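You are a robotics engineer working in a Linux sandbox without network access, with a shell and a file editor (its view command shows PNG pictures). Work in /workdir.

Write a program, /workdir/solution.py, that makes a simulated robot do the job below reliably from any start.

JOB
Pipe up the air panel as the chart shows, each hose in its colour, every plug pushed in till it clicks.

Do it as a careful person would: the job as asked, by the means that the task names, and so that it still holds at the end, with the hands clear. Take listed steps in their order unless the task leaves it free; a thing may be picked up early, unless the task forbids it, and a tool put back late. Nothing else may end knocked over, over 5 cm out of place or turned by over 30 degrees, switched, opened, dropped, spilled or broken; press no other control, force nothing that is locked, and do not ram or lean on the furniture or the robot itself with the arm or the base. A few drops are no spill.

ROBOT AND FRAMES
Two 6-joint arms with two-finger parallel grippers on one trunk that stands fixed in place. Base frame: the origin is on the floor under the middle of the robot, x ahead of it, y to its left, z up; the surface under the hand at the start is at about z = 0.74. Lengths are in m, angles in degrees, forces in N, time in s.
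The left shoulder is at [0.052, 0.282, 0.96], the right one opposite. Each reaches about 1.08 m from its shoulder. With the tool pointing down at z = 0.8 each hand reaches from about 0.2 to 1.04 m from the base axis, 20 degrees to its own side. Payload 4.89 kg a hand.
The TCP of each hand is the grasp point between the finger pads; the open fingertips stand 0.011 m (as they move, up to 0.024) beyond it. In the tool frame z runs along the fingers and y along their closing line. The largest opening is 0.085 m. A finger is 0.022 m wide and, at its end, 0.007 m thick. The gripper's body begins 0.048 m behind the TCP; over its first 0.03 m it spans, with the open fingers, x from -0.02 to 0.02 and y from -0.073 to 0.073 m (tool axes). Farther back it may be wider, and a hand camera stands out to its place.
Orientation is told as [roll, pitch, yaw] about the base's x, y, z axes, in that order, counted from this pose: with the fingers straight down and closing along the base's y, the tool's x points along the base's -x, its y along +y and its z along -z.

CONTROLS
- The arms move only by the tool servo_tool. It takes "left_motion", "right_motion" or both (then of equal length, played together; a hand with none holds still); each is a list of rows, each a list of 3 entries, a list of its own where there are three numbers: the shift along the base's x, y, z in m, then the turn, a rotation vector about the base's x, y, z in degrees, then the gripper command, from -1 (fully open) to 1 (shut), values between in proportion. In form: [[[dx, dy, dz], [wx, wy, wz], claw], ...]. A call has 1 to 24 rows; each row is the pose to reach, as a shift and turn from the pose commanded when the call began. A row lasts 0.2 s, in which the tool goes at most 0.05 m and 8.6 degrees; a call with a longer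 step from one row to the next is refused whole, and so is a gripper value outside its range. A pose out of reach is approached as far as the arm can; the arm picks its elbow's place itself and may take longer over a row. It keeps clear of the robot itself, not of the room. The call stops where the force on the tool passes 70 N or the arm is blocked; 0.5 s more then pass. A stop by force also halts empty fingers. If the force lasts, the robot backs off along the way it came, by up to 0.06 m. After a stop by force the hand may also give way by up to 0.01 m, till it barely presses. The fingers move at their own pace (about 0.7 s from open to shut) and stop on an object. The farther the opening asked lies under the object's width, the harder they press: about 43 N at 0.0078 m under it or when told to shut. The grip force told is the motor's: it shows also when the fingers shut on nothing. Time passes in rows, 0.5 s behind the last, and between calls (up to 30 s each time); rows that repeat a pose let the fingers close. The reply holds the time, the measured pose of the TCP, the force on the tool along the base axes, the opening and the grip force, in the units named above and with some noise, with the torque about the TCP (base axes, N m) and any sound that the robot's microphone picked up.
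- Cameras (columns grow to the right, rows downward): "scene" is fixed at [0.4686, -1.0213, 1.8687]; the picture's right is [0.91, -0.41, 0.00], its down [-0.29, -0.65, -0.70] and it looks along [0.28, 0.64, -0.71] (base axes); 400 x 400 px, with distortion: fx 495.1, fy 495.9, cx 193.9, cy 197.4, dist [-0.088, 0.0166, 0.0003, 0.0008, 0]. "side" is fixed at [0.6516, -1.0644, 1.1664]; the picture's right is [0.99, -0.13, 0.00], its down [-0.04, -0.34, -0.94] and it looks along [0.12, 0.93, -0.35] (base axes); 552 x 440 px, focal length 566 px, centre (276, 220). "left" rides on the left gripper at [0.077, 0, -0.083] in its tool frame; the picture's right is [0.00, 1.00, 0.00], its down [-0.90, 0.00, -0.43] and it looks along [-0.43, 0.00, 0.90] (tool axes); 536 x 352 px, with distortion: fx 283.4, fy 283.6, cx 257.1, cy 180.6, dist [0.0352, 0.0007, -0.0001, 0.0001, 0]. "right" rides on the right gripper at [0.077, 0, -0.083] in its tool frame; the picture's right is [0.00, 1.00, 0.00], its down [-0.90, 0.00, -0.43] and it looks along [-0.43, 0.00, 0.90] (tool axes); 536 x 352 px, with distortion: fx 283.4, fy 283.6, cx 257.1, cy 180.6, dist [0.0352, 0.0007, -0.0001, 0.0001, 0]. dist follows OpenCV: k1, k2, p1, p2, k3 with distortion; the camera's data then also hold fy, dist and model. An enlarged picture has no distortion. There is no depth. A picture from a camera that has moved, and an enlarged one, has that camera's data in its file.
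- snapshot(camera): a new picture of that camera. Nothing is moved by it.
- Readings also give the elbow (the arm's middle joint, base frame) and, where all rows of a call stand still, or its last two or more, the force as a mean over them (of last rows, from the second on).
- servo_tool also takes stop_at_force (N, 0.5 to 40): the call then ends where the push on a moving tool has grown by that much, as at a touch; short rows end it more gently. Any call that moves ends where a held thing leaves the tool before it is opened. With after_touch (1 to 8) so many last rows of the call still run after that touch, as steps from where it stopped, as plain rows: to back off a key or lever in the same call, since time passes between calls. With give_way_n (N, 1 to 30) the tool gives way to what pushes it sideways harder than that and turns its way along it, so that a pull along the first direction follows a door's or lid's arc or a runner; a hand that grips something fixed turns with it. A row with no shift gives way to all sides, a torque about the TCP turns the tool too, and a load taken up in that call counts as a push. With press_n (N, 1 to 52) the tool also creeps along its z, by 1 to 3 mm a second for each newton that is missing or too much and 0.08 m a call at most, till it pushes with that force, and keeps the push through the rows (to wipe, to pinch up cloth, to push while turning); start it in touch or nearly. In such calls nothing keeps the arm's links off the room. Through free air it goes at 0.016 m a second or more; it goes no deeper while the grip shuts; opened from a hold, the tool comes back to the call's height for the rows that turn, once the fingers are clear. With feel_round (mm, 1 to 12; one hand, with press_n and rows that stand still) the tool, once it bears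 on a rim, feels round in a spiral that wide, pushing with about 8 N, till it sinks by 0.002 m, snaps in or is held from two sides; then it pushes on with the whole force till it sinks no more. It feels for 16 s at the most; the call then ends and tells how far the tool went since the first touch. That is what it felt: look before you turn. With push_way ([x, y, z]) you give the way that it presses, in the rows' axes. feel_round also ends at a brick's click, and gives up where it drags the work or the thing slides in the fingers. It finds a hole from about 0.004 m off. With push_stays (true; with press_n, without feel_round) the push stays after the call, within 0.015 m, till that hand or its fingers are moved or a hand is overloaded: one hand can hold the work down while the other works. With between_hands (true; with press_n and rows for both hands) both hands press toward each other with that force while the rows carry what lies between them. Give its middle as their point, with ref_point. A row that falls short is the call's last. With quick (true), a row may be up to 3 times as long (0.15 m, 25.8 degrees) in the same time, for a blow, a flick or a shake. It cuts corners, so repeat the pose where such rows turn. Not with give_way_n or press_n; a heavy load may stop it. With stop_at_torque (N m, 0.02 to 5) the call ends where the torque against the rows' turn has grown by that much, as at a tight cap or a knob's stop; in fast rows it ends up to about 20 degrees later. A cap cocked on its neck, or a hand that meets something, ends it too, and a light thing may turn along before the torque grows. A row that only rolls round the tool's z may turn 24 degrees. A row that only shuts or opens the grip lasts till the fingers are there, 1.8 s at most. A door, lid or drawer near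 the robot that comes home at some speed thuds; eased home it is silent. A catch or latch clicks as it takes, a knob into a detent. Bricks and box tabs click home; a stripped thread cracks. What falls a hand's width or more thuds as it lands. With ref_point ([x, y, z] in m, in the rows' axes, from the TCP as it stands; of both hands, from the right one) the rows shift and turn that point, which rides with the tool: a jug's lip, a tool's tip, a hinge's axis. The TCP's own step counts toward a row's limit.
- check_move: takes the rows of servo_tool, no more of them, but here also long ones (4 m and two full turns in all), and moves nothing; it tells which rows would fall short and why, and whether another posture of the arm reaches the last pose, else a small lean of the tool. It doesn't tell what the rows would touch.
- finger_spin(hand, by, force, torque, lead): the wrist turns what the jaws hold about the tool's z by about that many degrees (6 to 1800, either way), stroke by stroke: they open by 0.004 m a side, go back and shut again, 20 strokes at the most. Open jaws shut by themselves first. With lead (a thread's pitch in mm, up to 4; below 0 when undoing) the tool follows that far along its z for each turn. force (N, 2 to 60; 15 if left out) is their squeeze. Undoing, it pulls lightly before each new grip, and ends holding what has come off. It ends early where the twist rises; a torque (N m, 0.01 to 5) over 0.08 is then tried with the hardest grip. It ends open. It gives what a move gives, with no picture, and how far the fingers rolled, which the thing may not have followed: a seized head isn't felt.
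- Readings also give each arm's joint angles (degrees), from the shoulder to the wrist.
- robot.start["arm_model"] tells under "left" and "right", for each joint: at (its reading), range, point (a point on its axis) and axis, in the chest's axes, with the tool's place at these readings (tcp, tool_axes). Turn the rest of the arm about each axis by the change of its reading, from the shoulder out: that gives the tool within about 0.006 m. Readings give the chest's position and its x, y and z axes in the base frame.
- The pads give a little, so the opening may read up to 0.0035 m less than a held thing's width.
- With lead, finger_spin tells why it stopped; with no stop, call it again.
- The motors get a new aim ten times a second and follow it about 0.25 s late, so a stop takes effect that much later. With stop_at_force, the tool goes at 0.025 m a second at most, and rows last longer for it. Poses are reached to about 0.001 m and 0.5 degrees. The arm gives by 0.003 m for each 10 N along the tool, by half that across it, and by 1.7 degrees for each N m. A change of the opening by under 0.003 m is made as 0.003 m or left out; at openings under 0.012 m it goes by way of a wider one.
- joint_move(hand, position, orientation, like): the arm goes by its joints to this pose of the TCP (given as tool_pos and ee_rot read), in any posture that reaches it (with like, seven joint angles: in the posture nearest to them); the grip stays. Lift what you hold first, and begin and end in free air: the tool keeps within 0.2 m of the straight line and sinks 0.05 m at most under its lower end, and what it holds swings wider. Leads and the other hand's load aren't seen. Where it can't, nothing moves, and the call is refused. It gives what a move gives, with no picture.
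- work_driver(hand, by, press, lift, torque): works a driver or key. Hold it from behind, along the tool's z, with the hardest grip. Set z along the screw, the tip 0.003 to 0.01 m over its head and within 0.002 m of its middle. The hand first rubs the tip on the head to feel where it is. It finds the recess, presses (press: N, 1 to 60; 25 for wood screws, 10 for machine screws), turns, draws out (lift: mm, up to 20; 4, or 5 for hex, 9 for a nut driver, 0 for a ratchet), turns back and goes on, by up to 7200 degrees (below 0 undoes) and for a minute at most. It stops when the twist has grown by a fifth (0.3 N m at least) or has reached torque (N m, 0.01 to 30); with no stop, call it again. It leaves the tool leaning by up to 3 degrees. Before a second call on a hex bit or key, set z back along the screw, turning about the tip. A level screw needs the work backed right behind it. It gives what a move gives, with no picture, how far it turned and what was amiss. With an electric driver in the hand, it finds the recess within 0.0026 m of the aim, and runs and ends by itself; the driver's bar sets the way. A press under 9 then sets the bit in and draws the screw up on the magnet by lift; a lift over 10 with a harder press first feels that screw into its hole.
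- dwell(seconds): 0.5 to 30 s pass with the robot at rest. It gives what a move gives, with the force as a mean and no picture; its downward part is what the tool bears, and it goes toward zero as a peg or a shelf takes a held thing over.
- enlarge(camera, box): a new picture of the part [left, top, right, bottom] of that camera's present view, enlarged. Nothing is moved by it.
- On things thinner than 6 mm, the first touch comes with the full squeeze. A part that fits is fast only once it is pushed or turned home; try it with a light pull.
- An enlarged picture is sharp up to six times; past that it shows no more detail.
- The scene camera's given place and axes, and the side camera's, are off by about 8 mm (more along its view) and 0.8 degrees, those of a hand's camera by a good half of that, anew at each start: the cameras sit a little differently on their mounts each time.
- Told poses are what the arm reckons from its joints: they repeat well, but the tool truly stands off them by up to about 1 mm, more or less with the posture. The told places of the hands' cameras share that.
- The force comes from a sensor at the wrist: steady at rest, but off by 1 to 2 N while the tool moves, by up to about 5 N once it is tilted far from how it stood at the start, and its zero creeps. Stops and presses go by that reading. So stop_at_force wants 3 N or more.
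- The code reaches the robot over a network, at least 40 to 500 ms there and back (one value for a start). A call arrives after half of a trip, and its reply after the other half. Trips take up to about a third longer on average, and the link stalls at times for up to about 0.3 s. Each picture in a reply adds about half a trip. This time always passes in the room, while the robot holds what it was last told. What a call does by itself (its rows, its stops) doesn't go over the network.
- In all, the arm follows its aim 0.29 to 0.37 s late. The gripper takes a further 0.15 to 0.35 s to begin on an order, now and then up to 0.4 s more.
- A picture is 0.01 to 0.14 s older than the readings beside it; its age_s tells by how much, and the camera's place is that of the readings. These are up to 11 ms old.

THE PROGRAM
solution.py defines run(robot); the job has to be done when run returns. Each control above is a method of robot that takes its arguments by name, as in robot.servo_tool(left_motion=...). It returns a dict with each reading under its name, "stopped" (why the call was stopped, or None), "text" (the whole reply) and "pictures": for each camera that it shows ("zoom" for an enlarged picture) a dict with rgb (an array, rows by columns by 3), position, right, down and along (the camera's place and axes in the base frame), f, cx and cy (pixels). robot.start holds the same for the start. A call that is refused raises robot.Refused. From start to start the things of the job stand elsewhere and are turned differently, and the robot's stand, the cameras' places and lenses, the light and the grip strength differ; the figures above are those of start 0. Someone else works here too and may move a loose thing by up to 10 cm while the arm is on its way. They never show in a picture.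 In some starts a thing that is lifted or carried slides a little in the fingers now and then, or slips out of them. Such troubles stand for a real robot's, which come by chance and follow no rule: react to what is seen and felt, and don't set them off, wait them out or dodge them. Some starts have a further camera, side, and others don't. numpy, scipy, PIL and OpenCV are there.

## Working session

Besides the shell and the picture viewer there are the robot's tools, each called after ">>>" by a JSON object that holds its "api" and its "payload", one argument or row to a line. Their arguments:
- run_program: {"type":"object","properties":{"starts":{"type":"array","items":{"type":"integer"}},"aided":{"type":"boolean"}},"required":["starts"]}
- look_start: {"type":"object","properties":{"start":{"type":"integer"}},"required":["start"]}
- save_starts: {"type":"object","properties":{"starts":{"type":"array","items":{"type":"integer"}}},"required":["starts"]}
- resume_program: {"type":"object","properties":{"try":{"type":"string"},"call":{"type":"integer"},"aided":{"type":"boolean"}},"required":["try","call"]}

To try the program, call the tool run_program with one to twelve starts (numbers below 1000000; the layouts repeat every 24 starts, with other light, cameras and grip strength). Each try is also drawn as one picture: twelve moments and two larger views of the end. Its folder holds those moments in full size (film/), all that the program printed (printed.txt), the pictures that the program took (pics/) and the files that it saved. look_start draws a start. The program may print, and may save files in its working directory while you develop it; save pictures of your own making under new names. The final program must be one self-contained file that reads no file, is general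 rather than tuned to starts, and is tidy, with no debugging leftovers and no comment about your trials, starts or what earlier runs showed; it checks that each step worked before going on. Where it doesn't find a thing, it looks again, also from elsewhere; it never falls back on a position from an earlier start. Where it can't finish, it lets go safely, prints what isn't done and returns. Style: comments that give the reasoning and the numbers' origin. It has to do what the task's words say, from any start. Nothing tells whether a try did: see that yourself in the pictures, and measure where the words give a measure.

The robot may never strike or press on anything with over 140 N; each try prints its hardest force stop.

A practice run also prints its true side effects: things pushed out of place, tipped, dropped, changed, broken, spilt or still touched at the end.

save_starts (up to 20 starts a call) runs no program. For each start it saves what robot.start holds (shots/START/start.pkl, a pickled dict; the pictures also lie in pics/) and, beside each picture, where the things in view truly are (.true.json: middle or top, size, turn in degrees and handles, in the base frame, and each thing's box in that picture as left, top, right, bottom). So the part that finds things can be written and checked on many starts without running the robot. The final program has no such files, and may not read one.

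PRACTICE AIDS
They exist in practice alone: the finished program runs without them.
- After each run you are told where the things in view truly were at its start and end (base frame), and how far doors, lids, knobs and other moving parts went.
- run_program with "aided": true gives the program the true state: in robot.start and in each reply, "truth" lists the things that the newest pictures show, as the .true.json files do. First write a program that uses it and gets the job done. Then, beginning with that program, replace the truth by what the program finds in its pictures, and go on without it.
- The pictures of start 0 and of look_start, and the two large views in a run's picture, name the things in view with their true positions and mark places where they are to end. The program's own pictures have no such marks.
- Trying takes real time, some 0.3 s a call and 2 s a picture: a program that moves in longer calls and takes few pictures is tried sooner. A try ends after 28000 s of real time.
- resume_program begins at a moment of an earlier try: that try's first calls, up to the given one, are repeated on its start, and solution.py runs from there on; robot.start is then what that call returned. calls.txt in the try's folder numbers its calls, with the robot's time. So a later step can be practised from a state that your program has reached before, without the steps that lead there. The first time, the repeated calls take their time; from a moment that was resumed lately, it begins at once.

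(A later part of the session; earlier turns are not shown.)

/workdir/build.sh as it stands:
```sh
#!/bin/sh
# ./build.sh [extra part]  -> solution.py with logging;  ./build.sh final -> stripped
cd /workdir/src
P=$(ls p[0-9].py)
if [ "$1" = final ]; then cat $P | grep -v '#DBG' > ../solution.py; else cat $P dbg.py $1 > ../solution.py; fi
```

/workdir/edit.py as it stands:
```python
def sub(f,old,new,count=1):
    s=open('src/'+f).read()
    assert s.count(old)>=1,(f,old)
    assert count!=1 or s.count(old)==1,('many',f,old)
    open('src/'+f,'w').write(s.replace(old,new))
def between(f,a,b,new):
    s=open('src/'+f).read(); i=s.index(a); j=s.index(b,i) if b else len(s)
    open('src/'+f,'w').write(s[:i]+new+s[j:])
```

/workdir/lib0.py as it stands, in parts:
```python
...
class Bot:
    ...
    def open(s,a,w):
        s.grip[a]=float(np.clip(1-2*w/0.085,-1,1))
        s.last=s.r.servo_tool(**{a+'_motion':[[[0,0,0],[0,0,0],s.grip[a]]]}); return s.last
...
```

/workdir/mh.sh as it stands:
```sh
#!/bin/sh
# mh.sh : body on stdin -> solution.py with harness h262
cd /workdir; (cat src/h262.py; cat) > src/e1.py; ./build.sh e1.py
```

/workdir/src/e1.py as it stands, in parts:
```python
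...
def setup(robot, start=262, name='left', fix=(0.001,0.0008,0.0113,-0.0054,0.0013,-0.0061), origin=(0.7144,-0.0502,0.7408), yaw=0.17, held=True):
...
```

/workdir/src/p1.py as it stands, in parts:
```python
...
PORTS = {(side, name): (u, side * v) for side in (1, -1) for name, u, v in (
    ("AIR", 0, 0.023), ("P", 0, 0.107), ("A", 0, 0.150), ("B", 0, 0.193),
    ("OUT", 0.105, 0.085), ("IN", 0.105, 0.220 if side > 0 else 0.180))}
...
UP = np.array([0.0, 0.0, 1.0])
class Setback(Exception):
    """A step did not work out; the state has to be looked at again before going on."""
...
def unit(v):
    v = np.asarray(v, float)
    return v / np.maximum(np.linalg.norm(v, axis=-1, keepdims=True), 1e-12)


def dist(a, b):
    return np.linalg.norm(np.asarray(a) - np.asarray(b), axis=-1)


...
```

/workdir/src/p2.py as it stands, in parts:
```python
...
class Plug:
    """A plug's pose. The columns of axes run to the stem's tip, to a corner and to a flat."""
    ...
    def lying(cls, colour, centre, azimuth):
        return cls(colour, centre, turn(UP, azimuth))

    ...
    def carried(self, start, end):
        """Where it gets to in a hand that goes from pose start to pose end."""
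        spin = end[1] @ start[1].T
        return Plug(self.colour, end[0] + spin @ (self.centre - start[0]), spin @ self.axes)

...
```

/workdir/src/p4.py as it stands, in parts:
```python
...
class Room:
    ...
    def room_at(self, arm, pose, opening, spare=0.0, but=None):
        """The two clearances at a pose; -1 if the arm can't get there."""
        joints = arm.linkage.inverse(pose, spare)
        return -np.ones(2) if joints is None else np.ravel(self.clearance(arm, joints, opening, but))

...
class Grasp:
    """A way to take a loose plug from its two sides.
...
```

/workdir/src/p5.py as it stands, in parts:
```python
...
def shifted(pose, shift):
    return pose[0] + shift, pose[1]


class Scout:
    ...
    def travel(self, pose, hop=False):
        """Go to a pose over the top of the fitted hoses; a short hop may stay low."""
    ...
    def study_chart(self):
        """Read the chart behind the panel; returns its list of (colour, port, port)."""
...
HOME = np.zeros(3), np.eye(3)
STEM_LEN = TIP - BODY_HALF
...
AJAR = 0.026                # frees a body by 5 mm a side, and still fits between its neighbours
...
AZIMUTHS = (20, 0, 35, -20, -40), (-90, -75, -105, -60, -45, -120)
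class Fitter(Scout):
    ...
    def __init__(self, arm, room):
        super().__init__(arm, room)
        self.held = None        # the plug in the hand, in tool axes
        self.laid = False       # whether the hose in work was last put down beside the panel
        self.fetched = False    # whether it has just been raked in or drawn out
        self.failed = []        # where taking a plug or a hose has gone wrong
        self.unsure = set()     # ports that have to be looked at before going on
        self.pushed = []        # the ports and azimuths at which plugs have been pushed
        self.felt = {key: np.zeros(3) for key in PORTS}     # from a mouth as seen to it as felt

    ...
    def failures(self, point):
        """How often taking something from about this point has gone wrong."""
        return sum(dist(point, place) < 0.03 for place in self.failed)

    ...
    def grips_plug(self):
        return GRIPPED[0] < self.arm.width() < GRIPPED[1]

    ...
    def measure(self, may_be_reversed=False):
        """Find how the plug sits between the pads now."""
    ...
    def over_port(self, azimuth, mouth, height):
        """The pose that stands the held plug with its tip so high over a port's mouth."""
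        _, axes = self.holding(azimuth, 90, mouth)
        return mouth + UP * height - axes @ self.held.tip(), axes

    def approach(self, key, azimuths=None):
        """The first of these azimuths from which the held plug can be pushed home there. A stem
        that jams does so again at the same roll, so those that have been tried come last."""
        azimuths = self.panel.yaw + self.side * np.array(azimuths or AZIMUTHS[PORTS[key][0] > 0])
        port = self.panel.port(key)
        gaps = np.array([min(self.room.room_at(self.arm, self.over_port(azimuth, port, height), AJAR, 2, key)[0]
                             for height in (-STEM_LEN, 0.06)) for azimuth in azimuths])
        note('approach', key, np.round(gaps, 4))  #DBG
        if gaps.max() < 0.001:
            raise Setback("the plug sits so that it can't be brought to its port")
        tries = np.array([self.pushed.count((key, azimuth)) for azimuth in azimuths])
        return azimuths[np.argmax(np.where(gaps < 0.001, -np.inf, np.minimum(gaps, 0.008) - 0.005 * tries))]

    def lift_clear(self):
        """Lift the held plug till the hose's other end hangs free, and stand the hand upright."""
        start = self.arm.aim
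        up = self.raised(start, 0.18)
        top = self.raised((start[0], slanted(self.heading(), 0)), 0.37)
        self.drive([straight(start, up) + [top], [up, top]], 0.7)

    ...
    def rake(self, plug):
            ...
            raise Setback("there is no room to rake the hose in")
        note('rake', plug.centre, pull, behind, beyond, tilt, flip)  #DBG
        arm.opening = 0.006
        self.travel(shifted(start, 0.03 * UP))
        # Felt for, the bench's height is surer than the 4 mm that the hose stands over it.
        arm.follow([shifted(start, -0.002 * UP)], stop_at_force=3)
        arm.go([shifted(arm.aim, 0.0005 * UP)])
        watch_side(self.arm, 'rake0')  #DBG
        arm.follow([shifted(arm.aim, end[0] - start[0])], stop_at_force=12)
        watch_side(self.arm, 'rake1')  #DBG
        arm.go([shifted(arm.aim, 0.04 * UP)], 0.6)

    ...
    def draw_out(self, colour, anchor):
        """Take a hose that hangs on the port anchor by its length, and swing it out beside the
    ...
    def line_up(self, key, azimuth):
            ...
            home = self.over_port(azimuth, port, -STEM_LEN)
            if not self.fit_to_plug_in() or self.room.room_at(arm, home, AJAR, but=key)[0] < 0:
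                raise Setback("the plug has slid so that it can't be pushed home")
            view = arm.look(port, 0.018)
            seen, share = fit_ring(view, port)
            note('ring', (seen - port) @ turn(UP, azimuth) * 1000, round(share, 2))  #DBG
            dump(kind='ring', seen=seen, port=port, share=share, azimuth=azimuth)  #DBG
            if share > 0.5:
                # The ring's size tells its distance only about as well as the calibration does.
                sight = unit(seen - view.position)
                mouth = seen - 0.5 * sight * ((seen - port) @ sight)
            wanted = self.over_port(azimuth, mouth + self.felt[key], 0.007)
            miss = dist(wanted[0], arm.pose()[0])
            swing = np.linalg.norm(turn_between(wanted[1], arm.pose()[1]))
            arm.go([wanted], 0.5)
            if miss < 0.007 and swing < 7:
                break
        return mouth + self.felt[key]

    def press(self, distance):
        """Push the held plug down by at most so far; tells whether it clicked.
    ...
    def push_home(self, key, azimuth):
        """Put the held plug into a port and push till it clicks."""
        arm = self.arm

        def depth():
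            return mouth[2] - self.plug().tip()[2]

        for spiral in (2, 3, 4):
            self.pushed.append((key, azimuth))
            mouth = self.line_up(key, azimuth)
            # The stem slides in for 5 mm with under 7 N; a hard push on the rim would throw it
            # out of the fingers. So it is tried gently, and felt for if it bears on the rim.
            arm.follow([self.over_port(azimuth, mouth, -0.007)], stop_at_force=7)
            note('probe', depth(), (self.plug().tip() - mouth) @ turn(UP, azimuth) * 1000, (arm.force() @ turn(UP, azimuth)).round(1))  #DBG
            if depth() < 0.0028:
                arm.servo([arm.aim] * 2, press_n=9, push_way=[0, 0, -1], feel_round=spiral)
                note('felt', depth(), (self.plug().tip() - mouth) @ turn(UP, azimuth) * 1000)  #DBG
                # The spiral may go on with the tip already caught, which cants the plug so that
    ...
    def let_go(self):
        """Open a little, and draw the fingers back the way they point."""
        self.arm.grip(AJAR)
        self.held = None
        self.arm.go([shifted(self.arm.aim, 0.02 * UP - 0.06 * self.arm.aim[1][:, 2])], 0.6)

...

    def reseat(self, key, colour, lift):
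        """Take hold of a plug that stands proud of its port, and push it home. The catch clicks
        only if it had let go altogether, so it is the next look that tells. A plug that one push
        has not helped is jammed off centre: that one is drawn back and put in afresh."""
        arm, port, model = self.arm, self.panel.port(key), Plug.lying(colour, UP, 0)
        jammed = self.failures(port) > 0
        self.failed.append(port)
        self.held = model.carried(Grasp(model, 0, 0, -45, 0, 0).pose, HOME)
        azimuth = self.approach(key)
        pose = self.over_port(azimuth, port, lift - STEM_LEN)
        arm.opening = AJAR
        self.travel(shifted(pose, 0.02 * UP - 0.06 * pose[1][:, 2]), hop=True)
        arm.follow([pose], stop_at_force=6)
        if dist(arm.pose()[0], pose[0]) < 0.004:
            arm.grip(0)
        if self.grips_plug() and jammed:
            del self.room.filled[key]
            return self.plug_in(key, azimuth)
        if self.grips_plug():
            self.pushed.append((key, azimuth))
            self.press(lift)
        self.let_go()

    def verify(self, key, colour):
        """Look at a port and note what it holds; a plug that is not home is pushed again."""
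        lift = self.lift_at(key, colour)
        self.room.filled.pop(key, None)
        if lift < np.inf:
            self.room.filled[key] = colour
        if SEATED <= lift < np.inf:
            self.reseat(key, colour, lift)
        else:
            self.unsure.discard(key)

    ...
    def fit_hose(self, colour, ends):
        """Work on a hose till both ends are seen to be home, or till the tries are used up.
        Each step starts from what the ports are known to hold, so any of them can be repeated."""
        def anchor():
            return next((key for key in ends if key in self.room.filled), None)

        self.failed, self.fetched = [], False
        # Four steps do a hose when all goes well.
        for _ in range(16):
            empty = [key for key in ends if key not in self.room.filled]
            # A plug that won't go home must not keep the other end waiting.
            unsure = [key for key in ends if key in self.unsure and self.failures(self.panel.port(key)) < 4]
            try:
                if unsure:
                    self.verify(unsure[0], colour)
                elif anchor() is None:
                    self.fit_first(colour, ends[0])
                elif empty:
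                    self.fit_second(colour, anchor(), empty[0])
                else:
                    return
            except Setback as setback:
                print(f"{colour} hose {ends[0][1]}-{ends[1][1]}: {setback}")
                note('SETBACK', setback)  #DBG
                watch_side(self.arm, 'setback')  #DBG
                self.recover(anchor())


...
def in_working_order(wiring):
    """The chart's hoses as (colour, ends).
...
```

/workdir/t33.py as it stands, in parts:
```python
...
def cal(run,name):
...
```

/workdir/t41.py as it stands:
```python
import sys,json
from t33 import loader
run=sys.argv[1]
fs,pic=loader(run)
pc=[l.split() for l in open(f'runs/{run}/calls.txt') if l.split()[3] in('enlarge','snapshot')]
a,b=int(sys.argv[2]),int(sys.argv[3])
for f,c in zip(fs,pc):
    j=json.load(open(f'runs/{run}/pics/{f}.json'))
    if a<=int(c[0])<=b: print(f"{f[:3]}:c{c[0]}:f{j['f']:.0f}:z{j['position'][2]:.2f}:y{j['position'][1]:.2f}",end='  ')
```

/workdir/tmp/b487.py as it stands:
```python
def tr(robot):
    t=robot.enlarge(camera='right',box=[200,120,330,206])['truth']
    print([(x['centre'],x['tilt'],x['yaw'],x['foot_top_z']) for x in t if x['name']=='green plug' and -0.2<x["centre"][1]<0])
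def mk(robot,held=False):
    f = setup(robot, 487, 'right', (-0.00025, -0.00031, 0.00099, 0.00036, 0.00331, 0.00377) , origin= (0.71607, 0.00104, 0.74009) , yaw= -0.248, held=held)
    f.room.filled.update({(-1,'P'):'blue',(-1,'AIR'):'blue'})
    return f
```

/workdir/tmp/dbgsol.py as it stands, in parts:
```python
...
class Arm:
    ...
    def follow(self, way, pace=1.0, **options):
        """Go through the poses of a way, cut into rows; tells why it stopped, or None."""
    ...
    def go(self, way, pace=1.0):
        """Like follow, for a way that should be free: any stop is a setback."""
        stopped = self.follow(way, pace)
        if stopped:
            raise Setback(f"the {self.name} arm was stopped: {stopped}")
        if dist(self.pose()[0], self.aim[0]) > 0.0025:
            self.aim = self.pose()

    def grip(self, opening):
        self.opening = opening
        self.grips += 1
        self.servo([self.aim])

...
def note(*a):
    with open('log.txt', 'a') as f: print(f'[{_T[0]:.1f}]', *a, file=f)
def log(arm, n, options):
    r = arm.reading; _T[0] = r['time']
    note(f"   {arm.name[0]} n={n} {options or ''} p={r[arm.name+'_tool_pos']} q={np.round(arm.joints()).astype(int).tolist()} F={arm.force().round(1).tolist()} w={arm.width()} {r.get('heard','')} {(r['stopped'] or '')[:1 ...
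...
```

View /workdir/tmp/m.png

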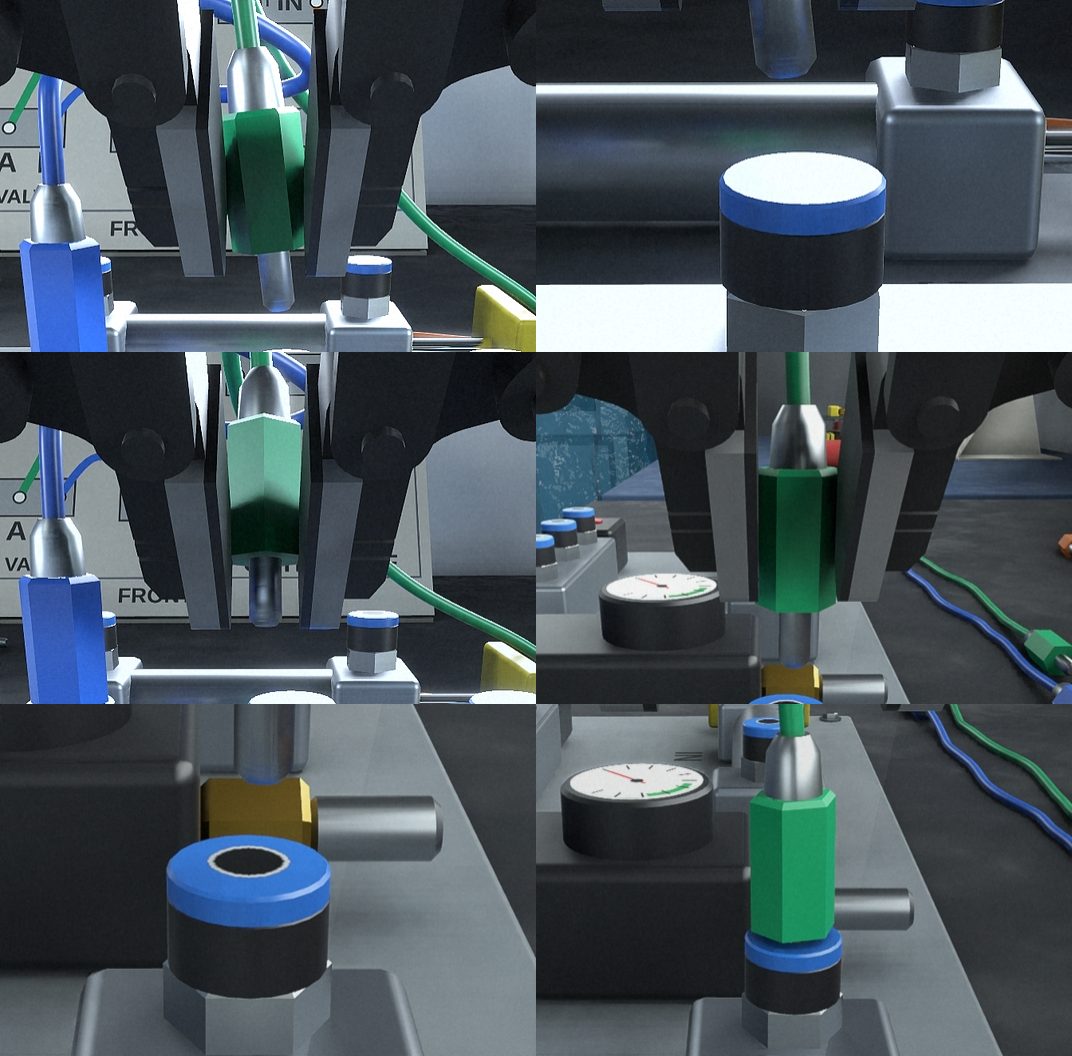

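```bash
cd /workdir; cat > t52.py <<'E'
import glob,re,numpy as np
R=[]
num=lambda s:[float(x) for x in re.findall(r'-?\d+\.\d*(?:e-?\d+)?',s)]
for f in sorted(glob.glob('runs/0[12]*/log.txt')):
    if f[5:8]<'019': continue
    L=[l for l in open(f) if 'pic k' not in l]
    for i,l in enumerate(L):
        if '] probe ' in l:
            ring=num([x for x in L[:i] if '] ring' in x][-1].split('ring')[1]); pr=num(l.split('probe')[1])
            felt=next((num(x.split('felt')[1]) for x in L[i:i+3] if '] felt' in x),None)
            s=np.array([np.cos(np.radians(22)),0,-np.sin(np.radians(22))])
            R.append((np.dot(ring[:3],s),ring[3],pr[0]>0.0028,felt[1] if felt and felt[0]>0.0028 else (pr[1] if pr[0]>0.0028 else np.nan)))
R=np.array(R); print(len(R),R[:,0].mean(),R[:,0].std())
for lo,hi in ((-9,-2),(-2,-1),(-1,0),(0,1),(1,2),(2,9)):
    for name,sel in (('used',R[:,1]>0.5),('not',R[:,1]<=0.5)):
        m=(R[:,0]>lo)&(R[:,0]<=hi)&sel
        if m.any(): print(lo,hi,name,m.sum(),'direct',R[m,2].mean().round(2),'drift x',np.nanmean(R[m,3]).round(2),np.nanstd(R[m,3]).round(2))
E
python3 t52.py
```

```text
290 0.3316728105214685 1.1893908693251023
-2 -1 used 30 direct 0.77 drift x -0.08 0.42
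-1 0 used 103 direct 0.83 drift x -0.07 0.41
0 1 used 81 direct 0.68 drift x -0.09 0.69
1 2 used 42 direct 0.4 drift x -0.26 0.71
2 9 used 34 direct 0.18 drift x -0.4 0.68
```

```bash
cd /workdir; cat > e.py <<'E'
from edit import *
between('p5.py','    def approach(self','    def lift_clear(','''    def approach(self, key, azimuths=None):
        """The first of these azimuths from which the held plug can be pushed home there."""
        azimuths = self.panel.yaw + self.side * np.array(azimuths or AZIMUTHS[PORTS[key][0] > 0])
        port = self.panel.port(key)
        gaps = [min(self.room.room_at(self.arm, self.over_port(azimuth, port, height), AJAR, 2, key)[0]
                    for height in (-STEM_LEN, 0.06)) for azimuth in azimuths]
        note('approach', key, np.round(gaps, 4))  #DBG
        best = np.argmax(np.minimum(gaps, 0.008))
        if gaps[best] < 0.001:
            raise Setback("the plug sits so that it can't be brought to its port")
        return azimuths[best]

''')
sub('p5.py','''        self.pushed = []        # the ports and azimuths at which plugs have been pushed
''','')
sub('p5.py','''            self.pushed.append((key, azimuth))
            mouth =''','''            mouth =''')
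sub('p5.py','''stop_at_force=12)
            azimuth = self.approach(key)
''','''stop_at_force=12)
''')
between('p5.py','    def reseat(self','    def verify(','''    def reseat(self, key, colour, lift):
        """Take hold of a plug that stands proud of its port, and push it home. The catch clicks
        only if it had let go altogether, so it is the next look that tells.

        If two pushes don't help, something is in the way, such as a loop of its own hose under
        its shoulder. Then it is taken out, so that the hose can be laid afresh.
        """
        arm, port, model = self.arm, self.panel.port(key), Plug.lying(colour, UP, 0)
        self.failed.append(port)
        self.held = model.carried(Grasp(model, 0, 0, -45, 0, 0).pose, HOME)
        pose = self.over_port(self.approach(key), port, lift - STEM_LEN)
        arm.opening = AJAR
        self.travel(shifted(pose, 0.02 * UP - 0.06 * pose[1][:, 2]), hop=True)
        arm.follow([pose], stop_at_force=6)
        if dist(arm.pose()[0], pose[0]) < 0.004:
            arm.grip(0)
        if self.grips_plug():
            if self.failures(port) == 3:
                del self.room.filled[key]
                arm.go([shifted(arm.aim, 0.025 * UP)], 0.3)
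                self.measure()
                raise Setback("the plug won't go home; taking it out")
            self.press(lift)
        self.let_go()

''')
sub('p5.py','''self.failures(self.panel.port(key)) < 4]''','''self.failures(self.panel.port(key)) < 5]''')
sub('p5.py','''                # The ring's size tells its distance only about as well as the calibration does.
                sight = unit(seen - view.position)
                mouth = seen - 0.5 * sight * ((seen - port) @ sight)
''','''                # The ring's size tells its distance only about as well as the calibration does.
                # Light on its bevel makes it seem smaller, so it is never taken to be farther off.
                sight = unit(seen - view.position)
                farther = (seen - port) @ sight
                mouth = seen - sight * max(farther, 0.5 * farther)
''')
E
python3 e.py; (cat tmp/b487.py; cat <<'E'
def run(robot):
    f=mk(robot); f.room.filled[(-1,'A')]='green'; f.arm.opening=AJAR
    f.unsure.add((-1,'A'))
    f.fit_hose('green',[(-1,'A'),(-1,'OUT')])
    print(f.unsure, f.room.filled)
E
) | ./mh.sh
```

```text
(no output)
```

>>> {"api": "resume_program", "payload": {
  "try": "047_start487",
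  "call": 279
}}

```text
start 487: the program ran to its end; ended at 948 s after 128 calls; force stops 0; side effects: none; picture: runs/057_start487/film.png
truly, at the start (base frame, m): blue air hose middle [0.975, 0.181, 0.743]; blue plug middle [0.952, 0.018, 0.746], turned -168.0 degrees; blue plug middle [1.042, 0.334, 0.746], turned 156.0 degrees; green air hose middle [0.969, 0.264, 0.744]; green plug middle [1.007, 0.101, 0.746], turned -150.0 degrees; green plug middle [0.933, 0.427, 0.746], turned -167.0 degrees; orange air hose middle [1.048, 0.197, 0.743]; orange plug middle [1.013, 0.033, 0.746], turned 165.0 degrees; orange plug middle [1.083, 0.361, 0.746], turned 165.0 degrees; blue air hose middle [0.92, -0.302, 0.743]; blue plug middle [0.927, -0.134, 0.746], turned -174.0 degrees; blue plug middle [0.912, -0.47, 0.746], turned -174.0 degrees; green air hose middle [1.033, -0.187, 0.743]; green plug middle [1.002, -0.022, 0.746], turned -157.0 degrees; green plug middle [1.064, -0.352, 0.746], turned -159.0 degrees; orange air hose middle [0.906, -0.218, 0.743]
truly, at the end (base frame, m): blue air hose middle [0.975, 0.181, 0.743]; blue plug middle [0.952, 0.018, 0.746], turned -168.0 degrees; blue plug middle [1.042, 0.334, 0.746], turned 156.0 degrees; green air hose middle [0.969, 0.264, 0.744]; green plug middle [1.007, 0.101, 0.746], turned -150.0 degrees; green plug middle [0.933, 0.427, 0.746], turned -167.0 degrees; orange air hose middle [1.048, 0.197, 0.743]; orange plug middle [1.013, 0.033, 0.746], turned 165.0 degrees; orange plug middle [1.083, 0.361, 0.746], turned 165.0 degrees; blue air hose middle [0.733, -0.1, 0.845]; blue plug middle [0.715, -0.023, 0.8], turned 32.0 degrees; blue plug middle [0.715, -0.107,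 0.8], turned -179.0 degrees; green air hose middle [0.763, -0.119, 0.828]; green plug middle [0.715, -0.15, 0.8], turned 86.0 degrees; green plug middle [0.82, -0.085, 0.8], turned -2.0 degrees; orange air hose middle [0.904, -0.217, 0.743]
green hose A-OUT: the plug won't go home; taking it out
set() {(-1, 'P'): 'blue', (-1, 'AIR'): 'blue', (-1, 'A'): 'green', (-1, 'OUT'): 'green'}
```

```bash
cd /workdir; grep "===\|probe\|] felt \|push \|] lift\|approach\|SETB" runs/057_start487/log.txt | cut -c1-150
```

```text
[0.0] lift (-1, 'A') None 1.7
[647.5] lift (-1, 'A') 0 1.4
[653.6] lift (-1, 'A') -22 1.8
[660.8] lift (-1, 'A') 22 1.6
[660.8] approach (-1, 'A') [ 0.0004  0.0102 -0.005   0.0122  0.0121]
[674.1] push 22 -0.009849136326624826  0.0133 25.1
[675.4] push 34 -0.010844226350316961  0.0133 25.2
[679.5] lift (-1, 'A') None 1.6
[685.9] lift (-1, 'A') 0 1.6
[692.0] lift (-1, 'A') -22 2.9
[698.6] lift (-1, 'A') 22 1.8
[698.6] approach (-1, 'A') [ 0.0004  0.0102 -0.005   0.0122  0.0121]
[711.8] push 22 -0.010850559135107192  0.0133 25.0
[713.0] push 34 -0.011647414699200893  0.0133 25.0
[717.2] lift (-1, 'A') None 2.1
[723.9] lift (-1, 'A') 0 1.8
[730.1] lift (-1, 'A') -22 3.1
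[737.3] lift (-1, 'A') 22 2.2
[737.3] approach (-1, 'A') [ 0.0004  0.0102 -0.005   0.0122  0.0121]
[751.1] SETBACK the plug won't go home; taking it out
[776.9] lift (-1, 'A') 0 inf
[779.1] lift (-1, 'A') -22 inf
[782.0] lift (-1, 'A') 22 inf
[808.0] approach (-1, 'A') [ 0.0095  0.0128 -0.0004  0.0124  0.0136]
[835.5] probe 0.003871680875018546 [-0.4565 -0.0779 -3.8717] [1.2 0.1 6.4]
[837.0] push 22 -0.013011848542224098 snap 0.0133 24.1
[840.6] lift (-1, 'A') None 0.0
[924.0] approach (-1, 'OUT') [0.0194 0.0194 0.0194 0.0187 0.0054 0.0194]
[940.8] probe 0.0049174029467135005 [-0.7002  0.099  -4.9174] [-1.  -1.9  0.4]
[942.3] push 22 -0.00861520170231906  0.0133 24.8
[943.5] push 34 -0.01278182740932838 snap 0.0133 24.9
[947.6] lift (-1, 'OUT') None 0.2
```

```bash
cd /workdir; (cat tmp/b487.py; cat <<'E'
def run(robot):
    f=mk(robot)
    f.study_chart()
    f.fit_hose('green',[(-1,'A'),(-1,'OUT')])
    print(f.unsure, f.room.filled)
E
) | ./mh.sh
```

```text
(no output)
```

>>> {"api": "resume_program", "payload": {
  "try": "041_start487",
  "call": 107
}}

```text
start 487: the program ran to its end; ended at 530 s after 129 calls; force stops 0; side effects: none; picture: runs/058_start487/film.png
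truly, at the start (base frame, m): blue air hose middle [0.975, 0.181, 0.743]; blue plug middle [0.952, 0.018, 0.746], turned -168.0 degrees; blue plug middle [1.042, 0.334, 0.746], turned 156.0 degrees; green air hose middle [0.969, 0.264, 0.744]; green plug middle [1.007, 0.101, 0.746], turned -150.0 degrees; green plug middle [0.933, 0.427, 0.746], turned -167.0 degrees; orange air hose middle [1.048, 0.197, 0.743]; orange plug middle [1.013, 0.033, 0.746], turned 165.0 degrees; orange plug middle [1.083, 0.361, 0.746], turned 165.0 degrees; blue air hose middle [0.92, -0.302, 0.743]; blue plug middle [0.927, -0.134, 0.746], turned -174.0 degrees; blue plug middle [0.912, -0.47, 0.746], turned -174.0 degrees; green air hose middle [1.033, -0.187, 0.743]; green plug middle [1.002, -0.022, 0.746], turned -157.0 degrees; green plug middle [1.064, -0.352, 0.746], turned -159.0 degrees; orange air hose middle [0.906, -0.218, 0.743]
truly, at the end (base frame, m): blue air hose middle [0.975, 0.181, 0.743]; blue plug middle [0.952, 0.018, 0.746], turned -168.0 degrees; blue plug middle [1.042, 0.334, 0.746], turned 156.0 degrees; green air hose middle [0.969, 0.264, 0.744]; green plug middle [1.007, 0.101, 0.746], turned -150.0 degrees; green plug middle [0.933, 0.427, 0.746], turned -167.0 degrees; orange air hose middle [1.048, 0.197, 0.743]; orange plug middle [1.013, 0.033, 0.746], turned 165.0 degrees; orange plug middle [1.083, 0.361, 0.746], turned 165.0 degrees; blue air hose middle [0.733, -0.099, 0.851]; blue plug middle [0.715, -0.023, 0.8], turned 32.0 degrees; blue plug middle [0.715, -0.107, 0.8], turned -179.0 degrees; green air hose middle [0.766, -0.154, 0.859]; green plug middle [0.715, -0.15, 0.8], turned -91.0 degrees; green plug middle [0.82, -0.085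, 0.8], turned -90.0 degrees; orange air hose middle [0.904, -0.217, 0.743]
The green hose is hard to get at; lifting it out
green hose A-OUT: the hose is caught on something
green hose A-OUT: the plug is not where it was seen
The green hose is hard to get at; lifting it out
set() {(-1, 'P'): 'blue', (-1, 'AIR'): 'blue', (-1, 'A'): 'green', (-1, 'OUT'): 'green'}
```

```bash
cd /workdir; grep "===\|probe\|] felt \|push \|] lift\|approach\|SETB\|option\|stopped" runs/058_start487/log.txt | cut -c1-190
```

```text
[265.9] option [1.0075 0.1067 0.7466] 48.7 None
[273.4] option [ 0.7939 -0.1622  0.7524] 24.67 None
[287.3] option [0.9366 0.4243 0.7464] 48.35 None
[287.3] option [0.9409 0.3837 0.7466] 85.49 None
[287.3] option [1.0062 0.1063 0.7466] 48.73 None
[296.8] lift_out [-0.0339 -0.0919  0.0901] (0, 0.032)
[308.6]    r n=6 {'stop_at_force': 7} p=[0.68, -0.0905, 0.8563] q=[17, 37, 84, 121, 90, 26] F=[-0.4, -0.3, -2.4] w=0.0031  stopped in row 1 (right hand): the force on the tool changed by as 
[310.3] SETBACK the hose is caught on something
[322.5] option [1.0075 0.1067 0.7466] 48.67 None
[329.6] option [ 0.7527 -0.1081  0.7525] 21.85 (0, -33, True)
[329.6] option [ 0.797  -0.1353  0.7524] 28.71 None
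[343.8] option [0.9365 0.4253 0.7464] 48.72 None
[343.8] option [0.941  0.3819 0.7465] 85.2 None
[343.8] option [1.0059 0.1062 0.7466] 48.81 None
[350.7] SETBACK the plug is not where it was seen
[361.5] option [1.0074 0.1068 0.7465] 48.8 None
[369.5] option [ 0.7579 -0.1098  0.7522] 35.45 (20, -33, True)
[369.5] option [ 0.7967 -0.1354  0.7524] 26.7 None
[384.5] option [0.9362 0.4245 0.7464] 48.41 None
[384.5] option [0.9408 0.3813 0.7465] 85.0 None
[384.5] option [0.9486 0.3167 0.7468] 77.48 None
[384.5] option [1.0059 0.1063 0.7466] 48.77 None
[393.2] lift_out [-0.0803 -0.0828  0.0383] (180, 0.12)
[433.2] option [ 0.7551 -0.4491  0.7466] 0.0 (0, -45, True)
[450.3] approach (-1, 'A') [ 0.009   0.0126 -0.0007  0.0124  0.0133]
[480.1] probe 0.003732510879176254 [-0.256   0.1077 -3.7325] [ 1.7 -0.2  6.6]
[481.7] push 22 -0.01261786875733157 snap 0.0133 24.6
[485.3] lift (-1, 'A') None -0.2
[492.3] option [ 0.7573 -0.3781  0.7466] 0.0 (0, -45, True)
[509.0] approach (-1, 'OUT') [0.0192 0.0192 0.0192 0.0192 0.0048 0.0192]
[524.1]    r n=1 {'stop_at_force': 7} p=[0.8199, -0.1039, 0.826] q=[1, 53, 72, 125, 45, -89] F=[2.2, -0.7, -0.4] w=0.015  stopped in row 1 (right hand): the force on the tool changed by as m
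[524.1] probe 0.004957740602458127 [-0.6139  0.0524 -4.9577] [-0.7 -2.2 -0.4]
[525.6] push 22 -0.011521439650157124 snap 0.015 24.4
[529.3] lift (-1, 'OUT') None 0.2
```

```bash
cd /workdir; head -3 runs/040_start247/calls.txt; head -12 runs/040_start247/log.txt | cut -c1-200; cat runs/040_start247/printed.txt; ls runs/040_start247 | grep -v '^k'; ls shots | tr '\n' ' '; python3 t41.py 026_start247 130 150; python3 - <<'E'
from t33 import *
fix,p=cal('026_start247','right'); print(tuple(fix.round(5).tolist()),p.origin.round(5).tolist(),p.yaw)
E
```

```text
1 2.0 s servo_tool
2 3.4 s servo_tool
3 3.6 s snapshot
[221.6]    r n=1  p=[0.7926, -0.2977, 1.0246] q=[-1, 42, 48, 80, 90, -1] F=[-0.1, 0.5, 0.2] w=0.0847  
[221.6]    pic k001 end green
[221.6] scan [ 0.7402 -0.2984  0.7398] [('green', [0.011, -0.1, 0.012], 18, 7.0, 0.6), ('green', [0.088, -0.353, 0.006], -91, 0.0, 0.96), ('orange', [0.168, -0.379, 0.006], -97, 0.0, 0.96)]
[221.6] option [ 0.7244 -0.1009  0.7522] 22.04 None
[221.6] option [ 0.8021 -0.3537  0.7463] 0.3 (0, -40, True)
[226.6]    r n=15  p=[0.8535, -0.2795, 0.8402] q=[6, 55, 55, 107, 110, -82] F=[0.5, 0.1, 0.1] w=0.0699  
[226.6]    pic k002 end green
[228.3]    r n=3  p=[0.753, -0.2776, 0.8402] q=[7, 42, 80, 119, 110, -81] F=[1.1, 0.5, -0.2] w=0.0699  
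[228.3]    pic k003 end green
[228.3] pinpoint [ 0.8001 -0.3522  0.7563] -91 -0.0 miss inf behind 0.69 fill 0.5
[231.5]    r n=10  p=[0.8527, -0.3261, 0.8638] q=[-4, 48, 62, 110, 85, -93] F=[-0.1, -0.1, 0.1] w=0.0699  
[231.5]    pic k004 end green
green -20 the plug is not where it was seen
green 5 [-0.8  4.8  0.6] -90 9 87
green -35 the plug is not where it was seen
orange -20 [ 80.  -20.9  -1.7] -98 0 87
orange 5 [ 80.  -20.7  -1.7] -98 0 87
orange -35 [ 79.9 -21.2  -1.7] -98 0 87
calls.txt
film
film.png
log.txt
pics
printed.txt
solution.py
0 1 10 11 12 13 14 15 16 17 18 19 2 20 21 22 23 245 247 250 262 263 3 4 487 490 496 5 6 7 8 9 159:c130:f652:z0.94:y-0.32  161:c132:f656:z0.94:y-0.32  166:c136:f452:z1.12:y-0.30  168:c138:f452:z1.11:y-0.20  170:c140:f452:z1.11:y-0.05  173:c142:f452:z1.12:y-0.00  175:c144:f450:z1.12:y-0.20  177:c146:f421:z1.06:y-0.15  179:c148:f422:z1.12:y-0.22  181:c150:f422:z1.12:y-0.08  (0.00036, -0.00243, -0.01153, -0.00078, -0.00367, 0.00348) [0.71362, -0.00073, 0.73977] 0.09603776907153719
```

```bash
cd /workdir; cat <<'E' | ./mh.sh
def run(robot):
    f=setup(robot,247,'right',(0.00036, -0.00243, -0.01153, -0.00078, -0.00367, 0.00348),(0.71362, -0.00073, 0.73977),0.096,held=False)
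    f.room.filled.update({(-1,'P'):'blue',(-1,'AIR'):'blue',(-1,'A'):'green'})
    w=in_working_order(f.study_chart()); print(w)
    f.draw_out('green',(-1,'A'))
    f.fit_hose('green',[e for c,e in w if c=='green' and e[0][0]<0][0])
    print(f.unsure, f.room.filled)
E
```

```text
(no output)
```

>>> {"api": "resume_program", "payload": {
  "try": "026_start247",
  "call": 144
}}

```text
start 247: the program ran to its end; ended at 366 s after 49 calls; force stops 0; side effects: none; picture: runs/059_start247/film.png
truly, at the start (base frame, m): blue air hose middle [0.975, 0.181, 0.743]; blue plug middle [0.952, 0.018, 0.746], turned -168.0 degrees; blue plug middle [1.042, 0.334, 0.746], turned 156.0 degrees; green air hose middle [0.969, 0.264, 0.744]; green plug middle [1.007, 0.101, 0.746], turned -150.0 degrees; green plug middle [0.933, 0.427, 0.746], turned -167.0 degrees; orange air hose middle [1.048, 0.197, 0.743]; orange plug middle [1.013, 0.033, 0.746], turned 165.0 degrees; orange plug middle [1.083, 0.361, 0.746], turned 165.0 degrees; blue air hose middle [0.92, -0.302, 0.743]; blue plug middle [0.927, -0.134, 0.746], turned -174.0 degrees; blue plug middle [0.912, -0.47, 0.746], turned -174.0 degrees; green air hose middle [1.033, -0.187, 0.743]; green plug middle [1.002, -0.022, 0.746], turned -157.0 degrees; green plug middle [1.064, -0.352, 0.746], turned -159.0 degrees; orange air hose middle [0.906, -0.218, 0.743]
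truly, at the end (base frame, m): blue air hose middle [0.975, 0.181, 0.743]; blue plug middle [0.952, 0.018, 0.746], turned -168.0 degrees; blue plug middle [1.042, 0.334, 0.746], turned 156.0 degrees; green air hose middle [0.969, 0.264, 0.744]; green plug middle [1.007, 0.101, 0.746], turned -150.0 degrees; green plug middle [0.933, 0.427, 0.746], turned -167.0 degrees; orange air hose middle [1.048, 0.197, 0.743]; orange plug middle [1.013, 0.033, 0.746], turned 165.0 degrees; orange plug middle [1.083, 0.361, 0.746], turned 165.0 degrees; blue air hose middle [0.74, -0.09, 0.854]; blue plug middle [0.715, -0.023, 0.8], turned 27.0 degrees; blue plug middle [0.715, -0.107, 0.8], turned -150.0 degrees; green air hose middle [0.785, -0.105, 0.865]; green plug middle [0.715, -0.15, 0.8], turned 30.0 degrees; green plug middle [0.82, -0.085, 0.8], turned -60.0 degrees; orange air hose middle [0.903, -0.217, 0.743]
[('blue', [(1, 'P'), (1, 'AIR')]), ('blue', [(-1, 'P'), (-1, 'AIR')]), ('green', [(1, 'A'), (1, 'OUT')]), ('green', [(-1, 'A'), (-1, 'OUT')]), ('orange', [(1, 'B'), (1, 'IN')]), ('orange', [(-1, 'B'), (-1, 'IN')])]
green hose A-OUT: the plug is not where it was seen
set() {(-1, 'P'): 'blue', (-1, 'AIR'): 'blue', (-1, 'A'): 'green', (-1, 'OUT'): 'green'}
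```

```bash
cd /workdir; grep "===\|probe\|] felt \|push \|] lift\|approach\|SETB\|option\|stopped\|pinch " runs/059_start247/log.txt | cut -c1-190
```

```text
[290.7] pinch [ 0.0845 -0.2929  0.0305] -85 0 0.248 sweep -19 6
[299.8]    r n=1 {'stop_at_force': 5} p=[0.7986, -0.2934, 0.7723] q=[0, 48, 77, 125, 90, 84] F=[-0.4, 0.2, 1.0] w=0.0243  stopped in row 1 (right hand): the force on the tool changed by as m
[311.6] option [ 0.7256 -0.1033  0.7523] 22.08 None
[311.6] option [ 0.7512 -0.3657  0.7463] 0.0 (0, -45, True)
[317.6] SETBACK the plug is not where it was seen
[323.5] option [ 0.7244 -0.103   0.7522] 21.92 None
[323.5] option [ 0.7504 -0.3655  0.7463] 2.5 (0, -45, True)
[326.1] option [ 0.751  -0.3674  0.7462] 7.5 (0, -45, True)
[340.0] approach (-1, 'OUT') [0.0152 0.0171 0.0171 0.0134 0.0012 0.0193]
[354.3]    r n=1 {'stop_at_force': 7} p=[0.8203, -0.1053, 0.8269] q=[0, 54, 72, 125, 40, -91] F=[0.3, 0.5, 0.5] w=0.0133  stopped in row 1 (right hand): the force on the tool changed by as m
[354.3] probe 0.0017662961597647575 [-0.6297  0.0256 -1.7663] [ 0.5 -0.3  0.5]
[361.1]    r n=2 {'press_n': 9, 'push_way': [0, 0, -1], 'feel_round': 2} p=[0.8196, -0.1057, 0.8211] q=[-1, 54, 73, 126, 38, -92] F=[0.2, 0.8, 7.6] w=0.0129  stopped in row 2 (right hand): i
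[361.1] felt 0.007166367632156834 [-0.2846  0.1821 -7.1664]
[362.4] push 22 -0.012604701454555452 snap 0.0129 36.8
[365.9] lift (-1, 'OUT') None -0.1
```

```bash
cd /workdir; ./build.sh final; python3 chk.py; diff <(cat final_041.py) solution.py | grep '^>' | cut -c3- | head -110; awk 'length>112' solution.py | head; sed -n 1,40p solution.py
```

```text
lines 2109 long []
once []
undefined set()
attrs never read set()
['"""A plug\'s pose. The columns of axes run to the stem\'s tip, to a corner and to a flat."""', '"""Whether a hose runs from one point to the other. Gaps as long as a ferrule are bridged.', 'def run(robot):']
ARCH_H = 0.21       # how high a fitted hose may stand over the bench
STEP = 0.008        # between the points of a traced hose: half its tightest bend's radius
            # drifts by some 10 degrees. Once red is at the very top, orange goes on to yellow.
            high = high + 14 * glare * (top > 248) * (colour == "orange")
def bulk(views, colour, points):
    """How thickly the colour lies round these points in all the views: about 0.8 in the middle
    of a plug's body, and 0.3 on a hose."""
    middle = np.mean(np.reshape(points, (-1, 3)), axis=0)
    return np.min([sample(cv2.GaussianBlur(view.mask(colour).astype(np.float32), (0, 0),
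                                           0.005 * view.scale(middle)), view.project(points))
                   for view in views], axis=0)


    fill = bulk(views, guess.colour, tries)
def hose_points(views, colour, bench):
    """Points over the bench that have a loose hose's colour in views from three places."""
    pixels = 3 * np.argwhere(views[0].mask(colour)[::3, ::3])[:, ::-1]
    points = np.concatenate([views[0].at_height(pixels, bench + h) for h in np.arange(0, ARCH_H, 0.002)])
    return points[np.all([sample(view.mask(colour), view.project(points)) for view in views[1:]], axis=0)]


def trace_hose(views, colour, starts, way):
    """Follow a hose through views from three places, from the best of these starts and setting
    out this way (zero for any). Returns points a STEP apart, as far as it is plainly seen.
    images = [cv2.GaussianBlur(view.tint(colour), (0, 0), 0.0012 * view.scale(starts[0])) for view in views]
    paths = dice.permutation(starts)[:1000, None]
    ways, totals, shown = np.tile(way, (len(paths), 1)), np.zeros(len(paths)), np.ones((len(paths), 1))
    for _ in range(int(HOSE_LEN / STEP)):
        bent = unit(ways[parents] + dice.normal(0, STEP / 0.015, (len(parents), 3)))
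        points = paths[parents, -1] + STEP * bent
        tints *= dist(paths[parents, :-2], points[:, None]).min(1, initial=1) > STEP

def caught(pose, opening, clutter, margin):
    """How many of these points the fingers would come down on or sweep up."""
    x, y, z = ((clutter - pose[0]) @ pose[1]).T
    return np.sum((np.abs(x) < PAD_HALF + margin) & (z < PAD_END + margin)
                  & (np.abs(y) < opening / 2 + PAD_THICK + margin))
            hit, near = (caught(grasp.pose, grasp.opening, clutter, margin) for margin in (0, 0.0015))
PINCH = 0.024               # takes in a traced hose, which may be off by up to 10 mm
SEATED = 0.0009             # a plug may click and still jam 2 mm short, which reads as 1 to 2
        self.failed = []        # where taking a plug or a hose has gone wrong
        self.felt = {key: np.zeros(3) for key in PORTS}     # from a mouth as seen to it as felt
    def failures(self, point):
        """How often taking something from about this point has gone wrong."""
        return sum(dist(point, place) < 0.03 for place in self.failed)
                    cost += (2.5 + plug.doubt) * self.failures(plug.centre)
        tilt = (-20, 5, -35)[self.failures(plug.centre) % 3]
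        if not self.grips_plug():
    def grips_plug(self):
        return GRIPPED[0] < self.arm.width() < GRIPPED[1]

    def approach(self, key, azimuths=None):
        azimuths = self.panel.yaw + self.side * np.array(azimuths or AZIMUTHS[PORTS[key][0] > 0])
        port = self.panel.port(key)
    def laying_way(self):
        """A spot beside the panel, an azimuth, and a way down to the spot that leaves a hanging
        hose drawn out toward that azimuth."""
        spot, azimuth = self.outboard(0.01, 0.38), self.panel.yaw + 40 * self.side
        return spot, azimuth, [spot + out * level(azimuth) + high * UP
                               for out, high in ((0.30, 0.35), (0.29, 0.28), (0.18, 0.14))]

            spot, azimuth, points = self.laying_way()
    def surround(self, spot):
        """Views of what lies round a spot, from three places that are not in line."""
        self.arm.opening = Arm.FULL_OPENING
        views = []
            views.append(self.room.veiled(self.arm.look(spot, 0.17)))
        return views

    def pinches(self, views, colour, points, numbers):
        """Poses in which the fingers can take a traced hose at these of its points, each with
        the hand's turn from the hose's way and the length of hose up to there. They keep their
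        order, but those among the fitted hoses or where a try has failed come last."""
        others = np.concatenate([hose_points(views, c, self.panel.bench) for c in HUES if c != colour])
        # Fingers that shut right behind a plug can wedge it against the panel.
        bodies, found = points[bulk(views, colour, points) > 0.5], []
        for k, flip in itertools.product(numbers, (0, 180)):
            point, onward = points[k], unit(points[k + 2] - points[k - 2])
            _, v, height = self.panel.local(point)
            if (height > -0.002 and v * self.side > 0.03 and abs(onward[2]) < 0.85
                    and np.all(dist(bodies, point) > 0.035)):
                tips = max(point[2] - 0.010, self.panel.floor(point) + 0.0005)
                pose = np.append(point[:2], tips + PAD_END), slanted(azimuth_of(onward) + flip, 0)
                gap, arch_gap = self.room.room_at(self.arm, pose, PINCH, 2)
                if gap > 0.003 and not caught(pose, PINCH, others, 0):
                    cost = max(-0.025 - arch_gap, 0) + 0.05 * self.failures(pose[0])
                    found.append((cost, (pose, flip, k * STEP)))
        return [pinch for _, pinch in sorted(found, key=lambda entry: entry[0])]

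    def pinch(self, pose):
        """Shut the fingers on a hose."""
        arm = self.arm
        self.failed.append(pose[0])
        arm.opening = PINCH
        self.travel(shifted(pose, 0.03 * UP))
        arm.follow([pose], stop_at_force=5)
        arm.grip(0)
        if not 0.0012 < arm.width() < 0.006:
            raise Setback(f"the fingers shut to {arm.width() * 1000:.0f} mm, which is no hose")

    def lift_out(self, colour, spot):
        """Take the loose hose that lies near a spot by its length, lift it off what it lies on,
        and lay it beside the panel. This is for one that has fallen among the fixtures."""
        # The views take in less on the robot's side of their spot than beyond it.
        arm, views = self.arm, self.surround(spot - 0.06 * level(self.panel.yaw))
        starts = hose_points(views, colour, self.panel.bench)
        # The other half's hose of this colour may lean over the middle.
        own = self.panel.local(starts)[:, 1] * self.side > 0.06
        starts = starts[own & (dist(starts[:, :2], spot[:2]) < 0.15)]
        if not len(starts):
"""Pipe up the air panel as its chart shows.

Each arm serves the half of the panel on its own side. A plug is taken from the bench with the
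hand slanted along it, so that a quarter turn stands it stem down with the hose clear of the
palm. While the first plug of a hose goes to its port, the other end is trailed out beside the
panel, where it can be taken in the same way. Everything is found with the hand cameras, which
are first calibrated on the panel's own ports. A plug counts as done once it has clicked and is
seen to sit flush; after a slip or a miss the work goes on from a fresh look.

Lengths are in m, angles in degrees, forces in N, all in the base frame unless said otherwise.
"""
import itertools
from contextlib import suppress

import cv2
import numpy as np
from scipy.optimize import least_squares
from scipy.spatial.transform import Rotation

# ---------------------------------------------------------------------------------------------
# The parts, as measured from enlarged pictures
# ---------------------------------------------------------------------------------------------

BENCH_Z = 0.74      # given with the job; only a first guess, the ports give the true height
PORT_H = 0.054      # top of a port's blue ring over the bench
RING_R = 0.0085
RING_H = 0.003
PLATE_H = 0.006

# Panel frame: origin on the bench midway between the two AIR ports, u away from the robot,
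# v to its left. Side +1 is the pusher half (left), -1 the gate half (right).
PORTS = {(side, name): (u, side * v) for side in (1, -1) for name, u, v in (
    ("AIR", 0, 0.023), ("P", 0, 0.107), ("A", 0, 0.150), ("B", 0, 0.193),
    ("OUT", 0.105, 0.085), ("IN", 0.105, 0.220 if side > 0 else 0.180))}
PLATE = (-0.055, 0.155, -0.31, 0.31)
BENCH_HALF = 0.65   # from the panel's middle to the bench's ends
# What stands on the plate, as boxes: u from, u to, v from, v to, height over the bench.
BRIGHT_FIXTURES = [
    (0.100, 0.141, -0.008, 0.008, 0.032),       # brass inlet
    (0.079, 0.131, 0.260, 0.272, 0.040),        # yellow plates on the cylinders' rods
```

```bash
cd /workdir; cp solution.py final_060.py; rm -rf src_060; cp -r src src_060; df -h . | tail -1
```

```text
/dev/vda        252G  9.2G   72G  12% /
```

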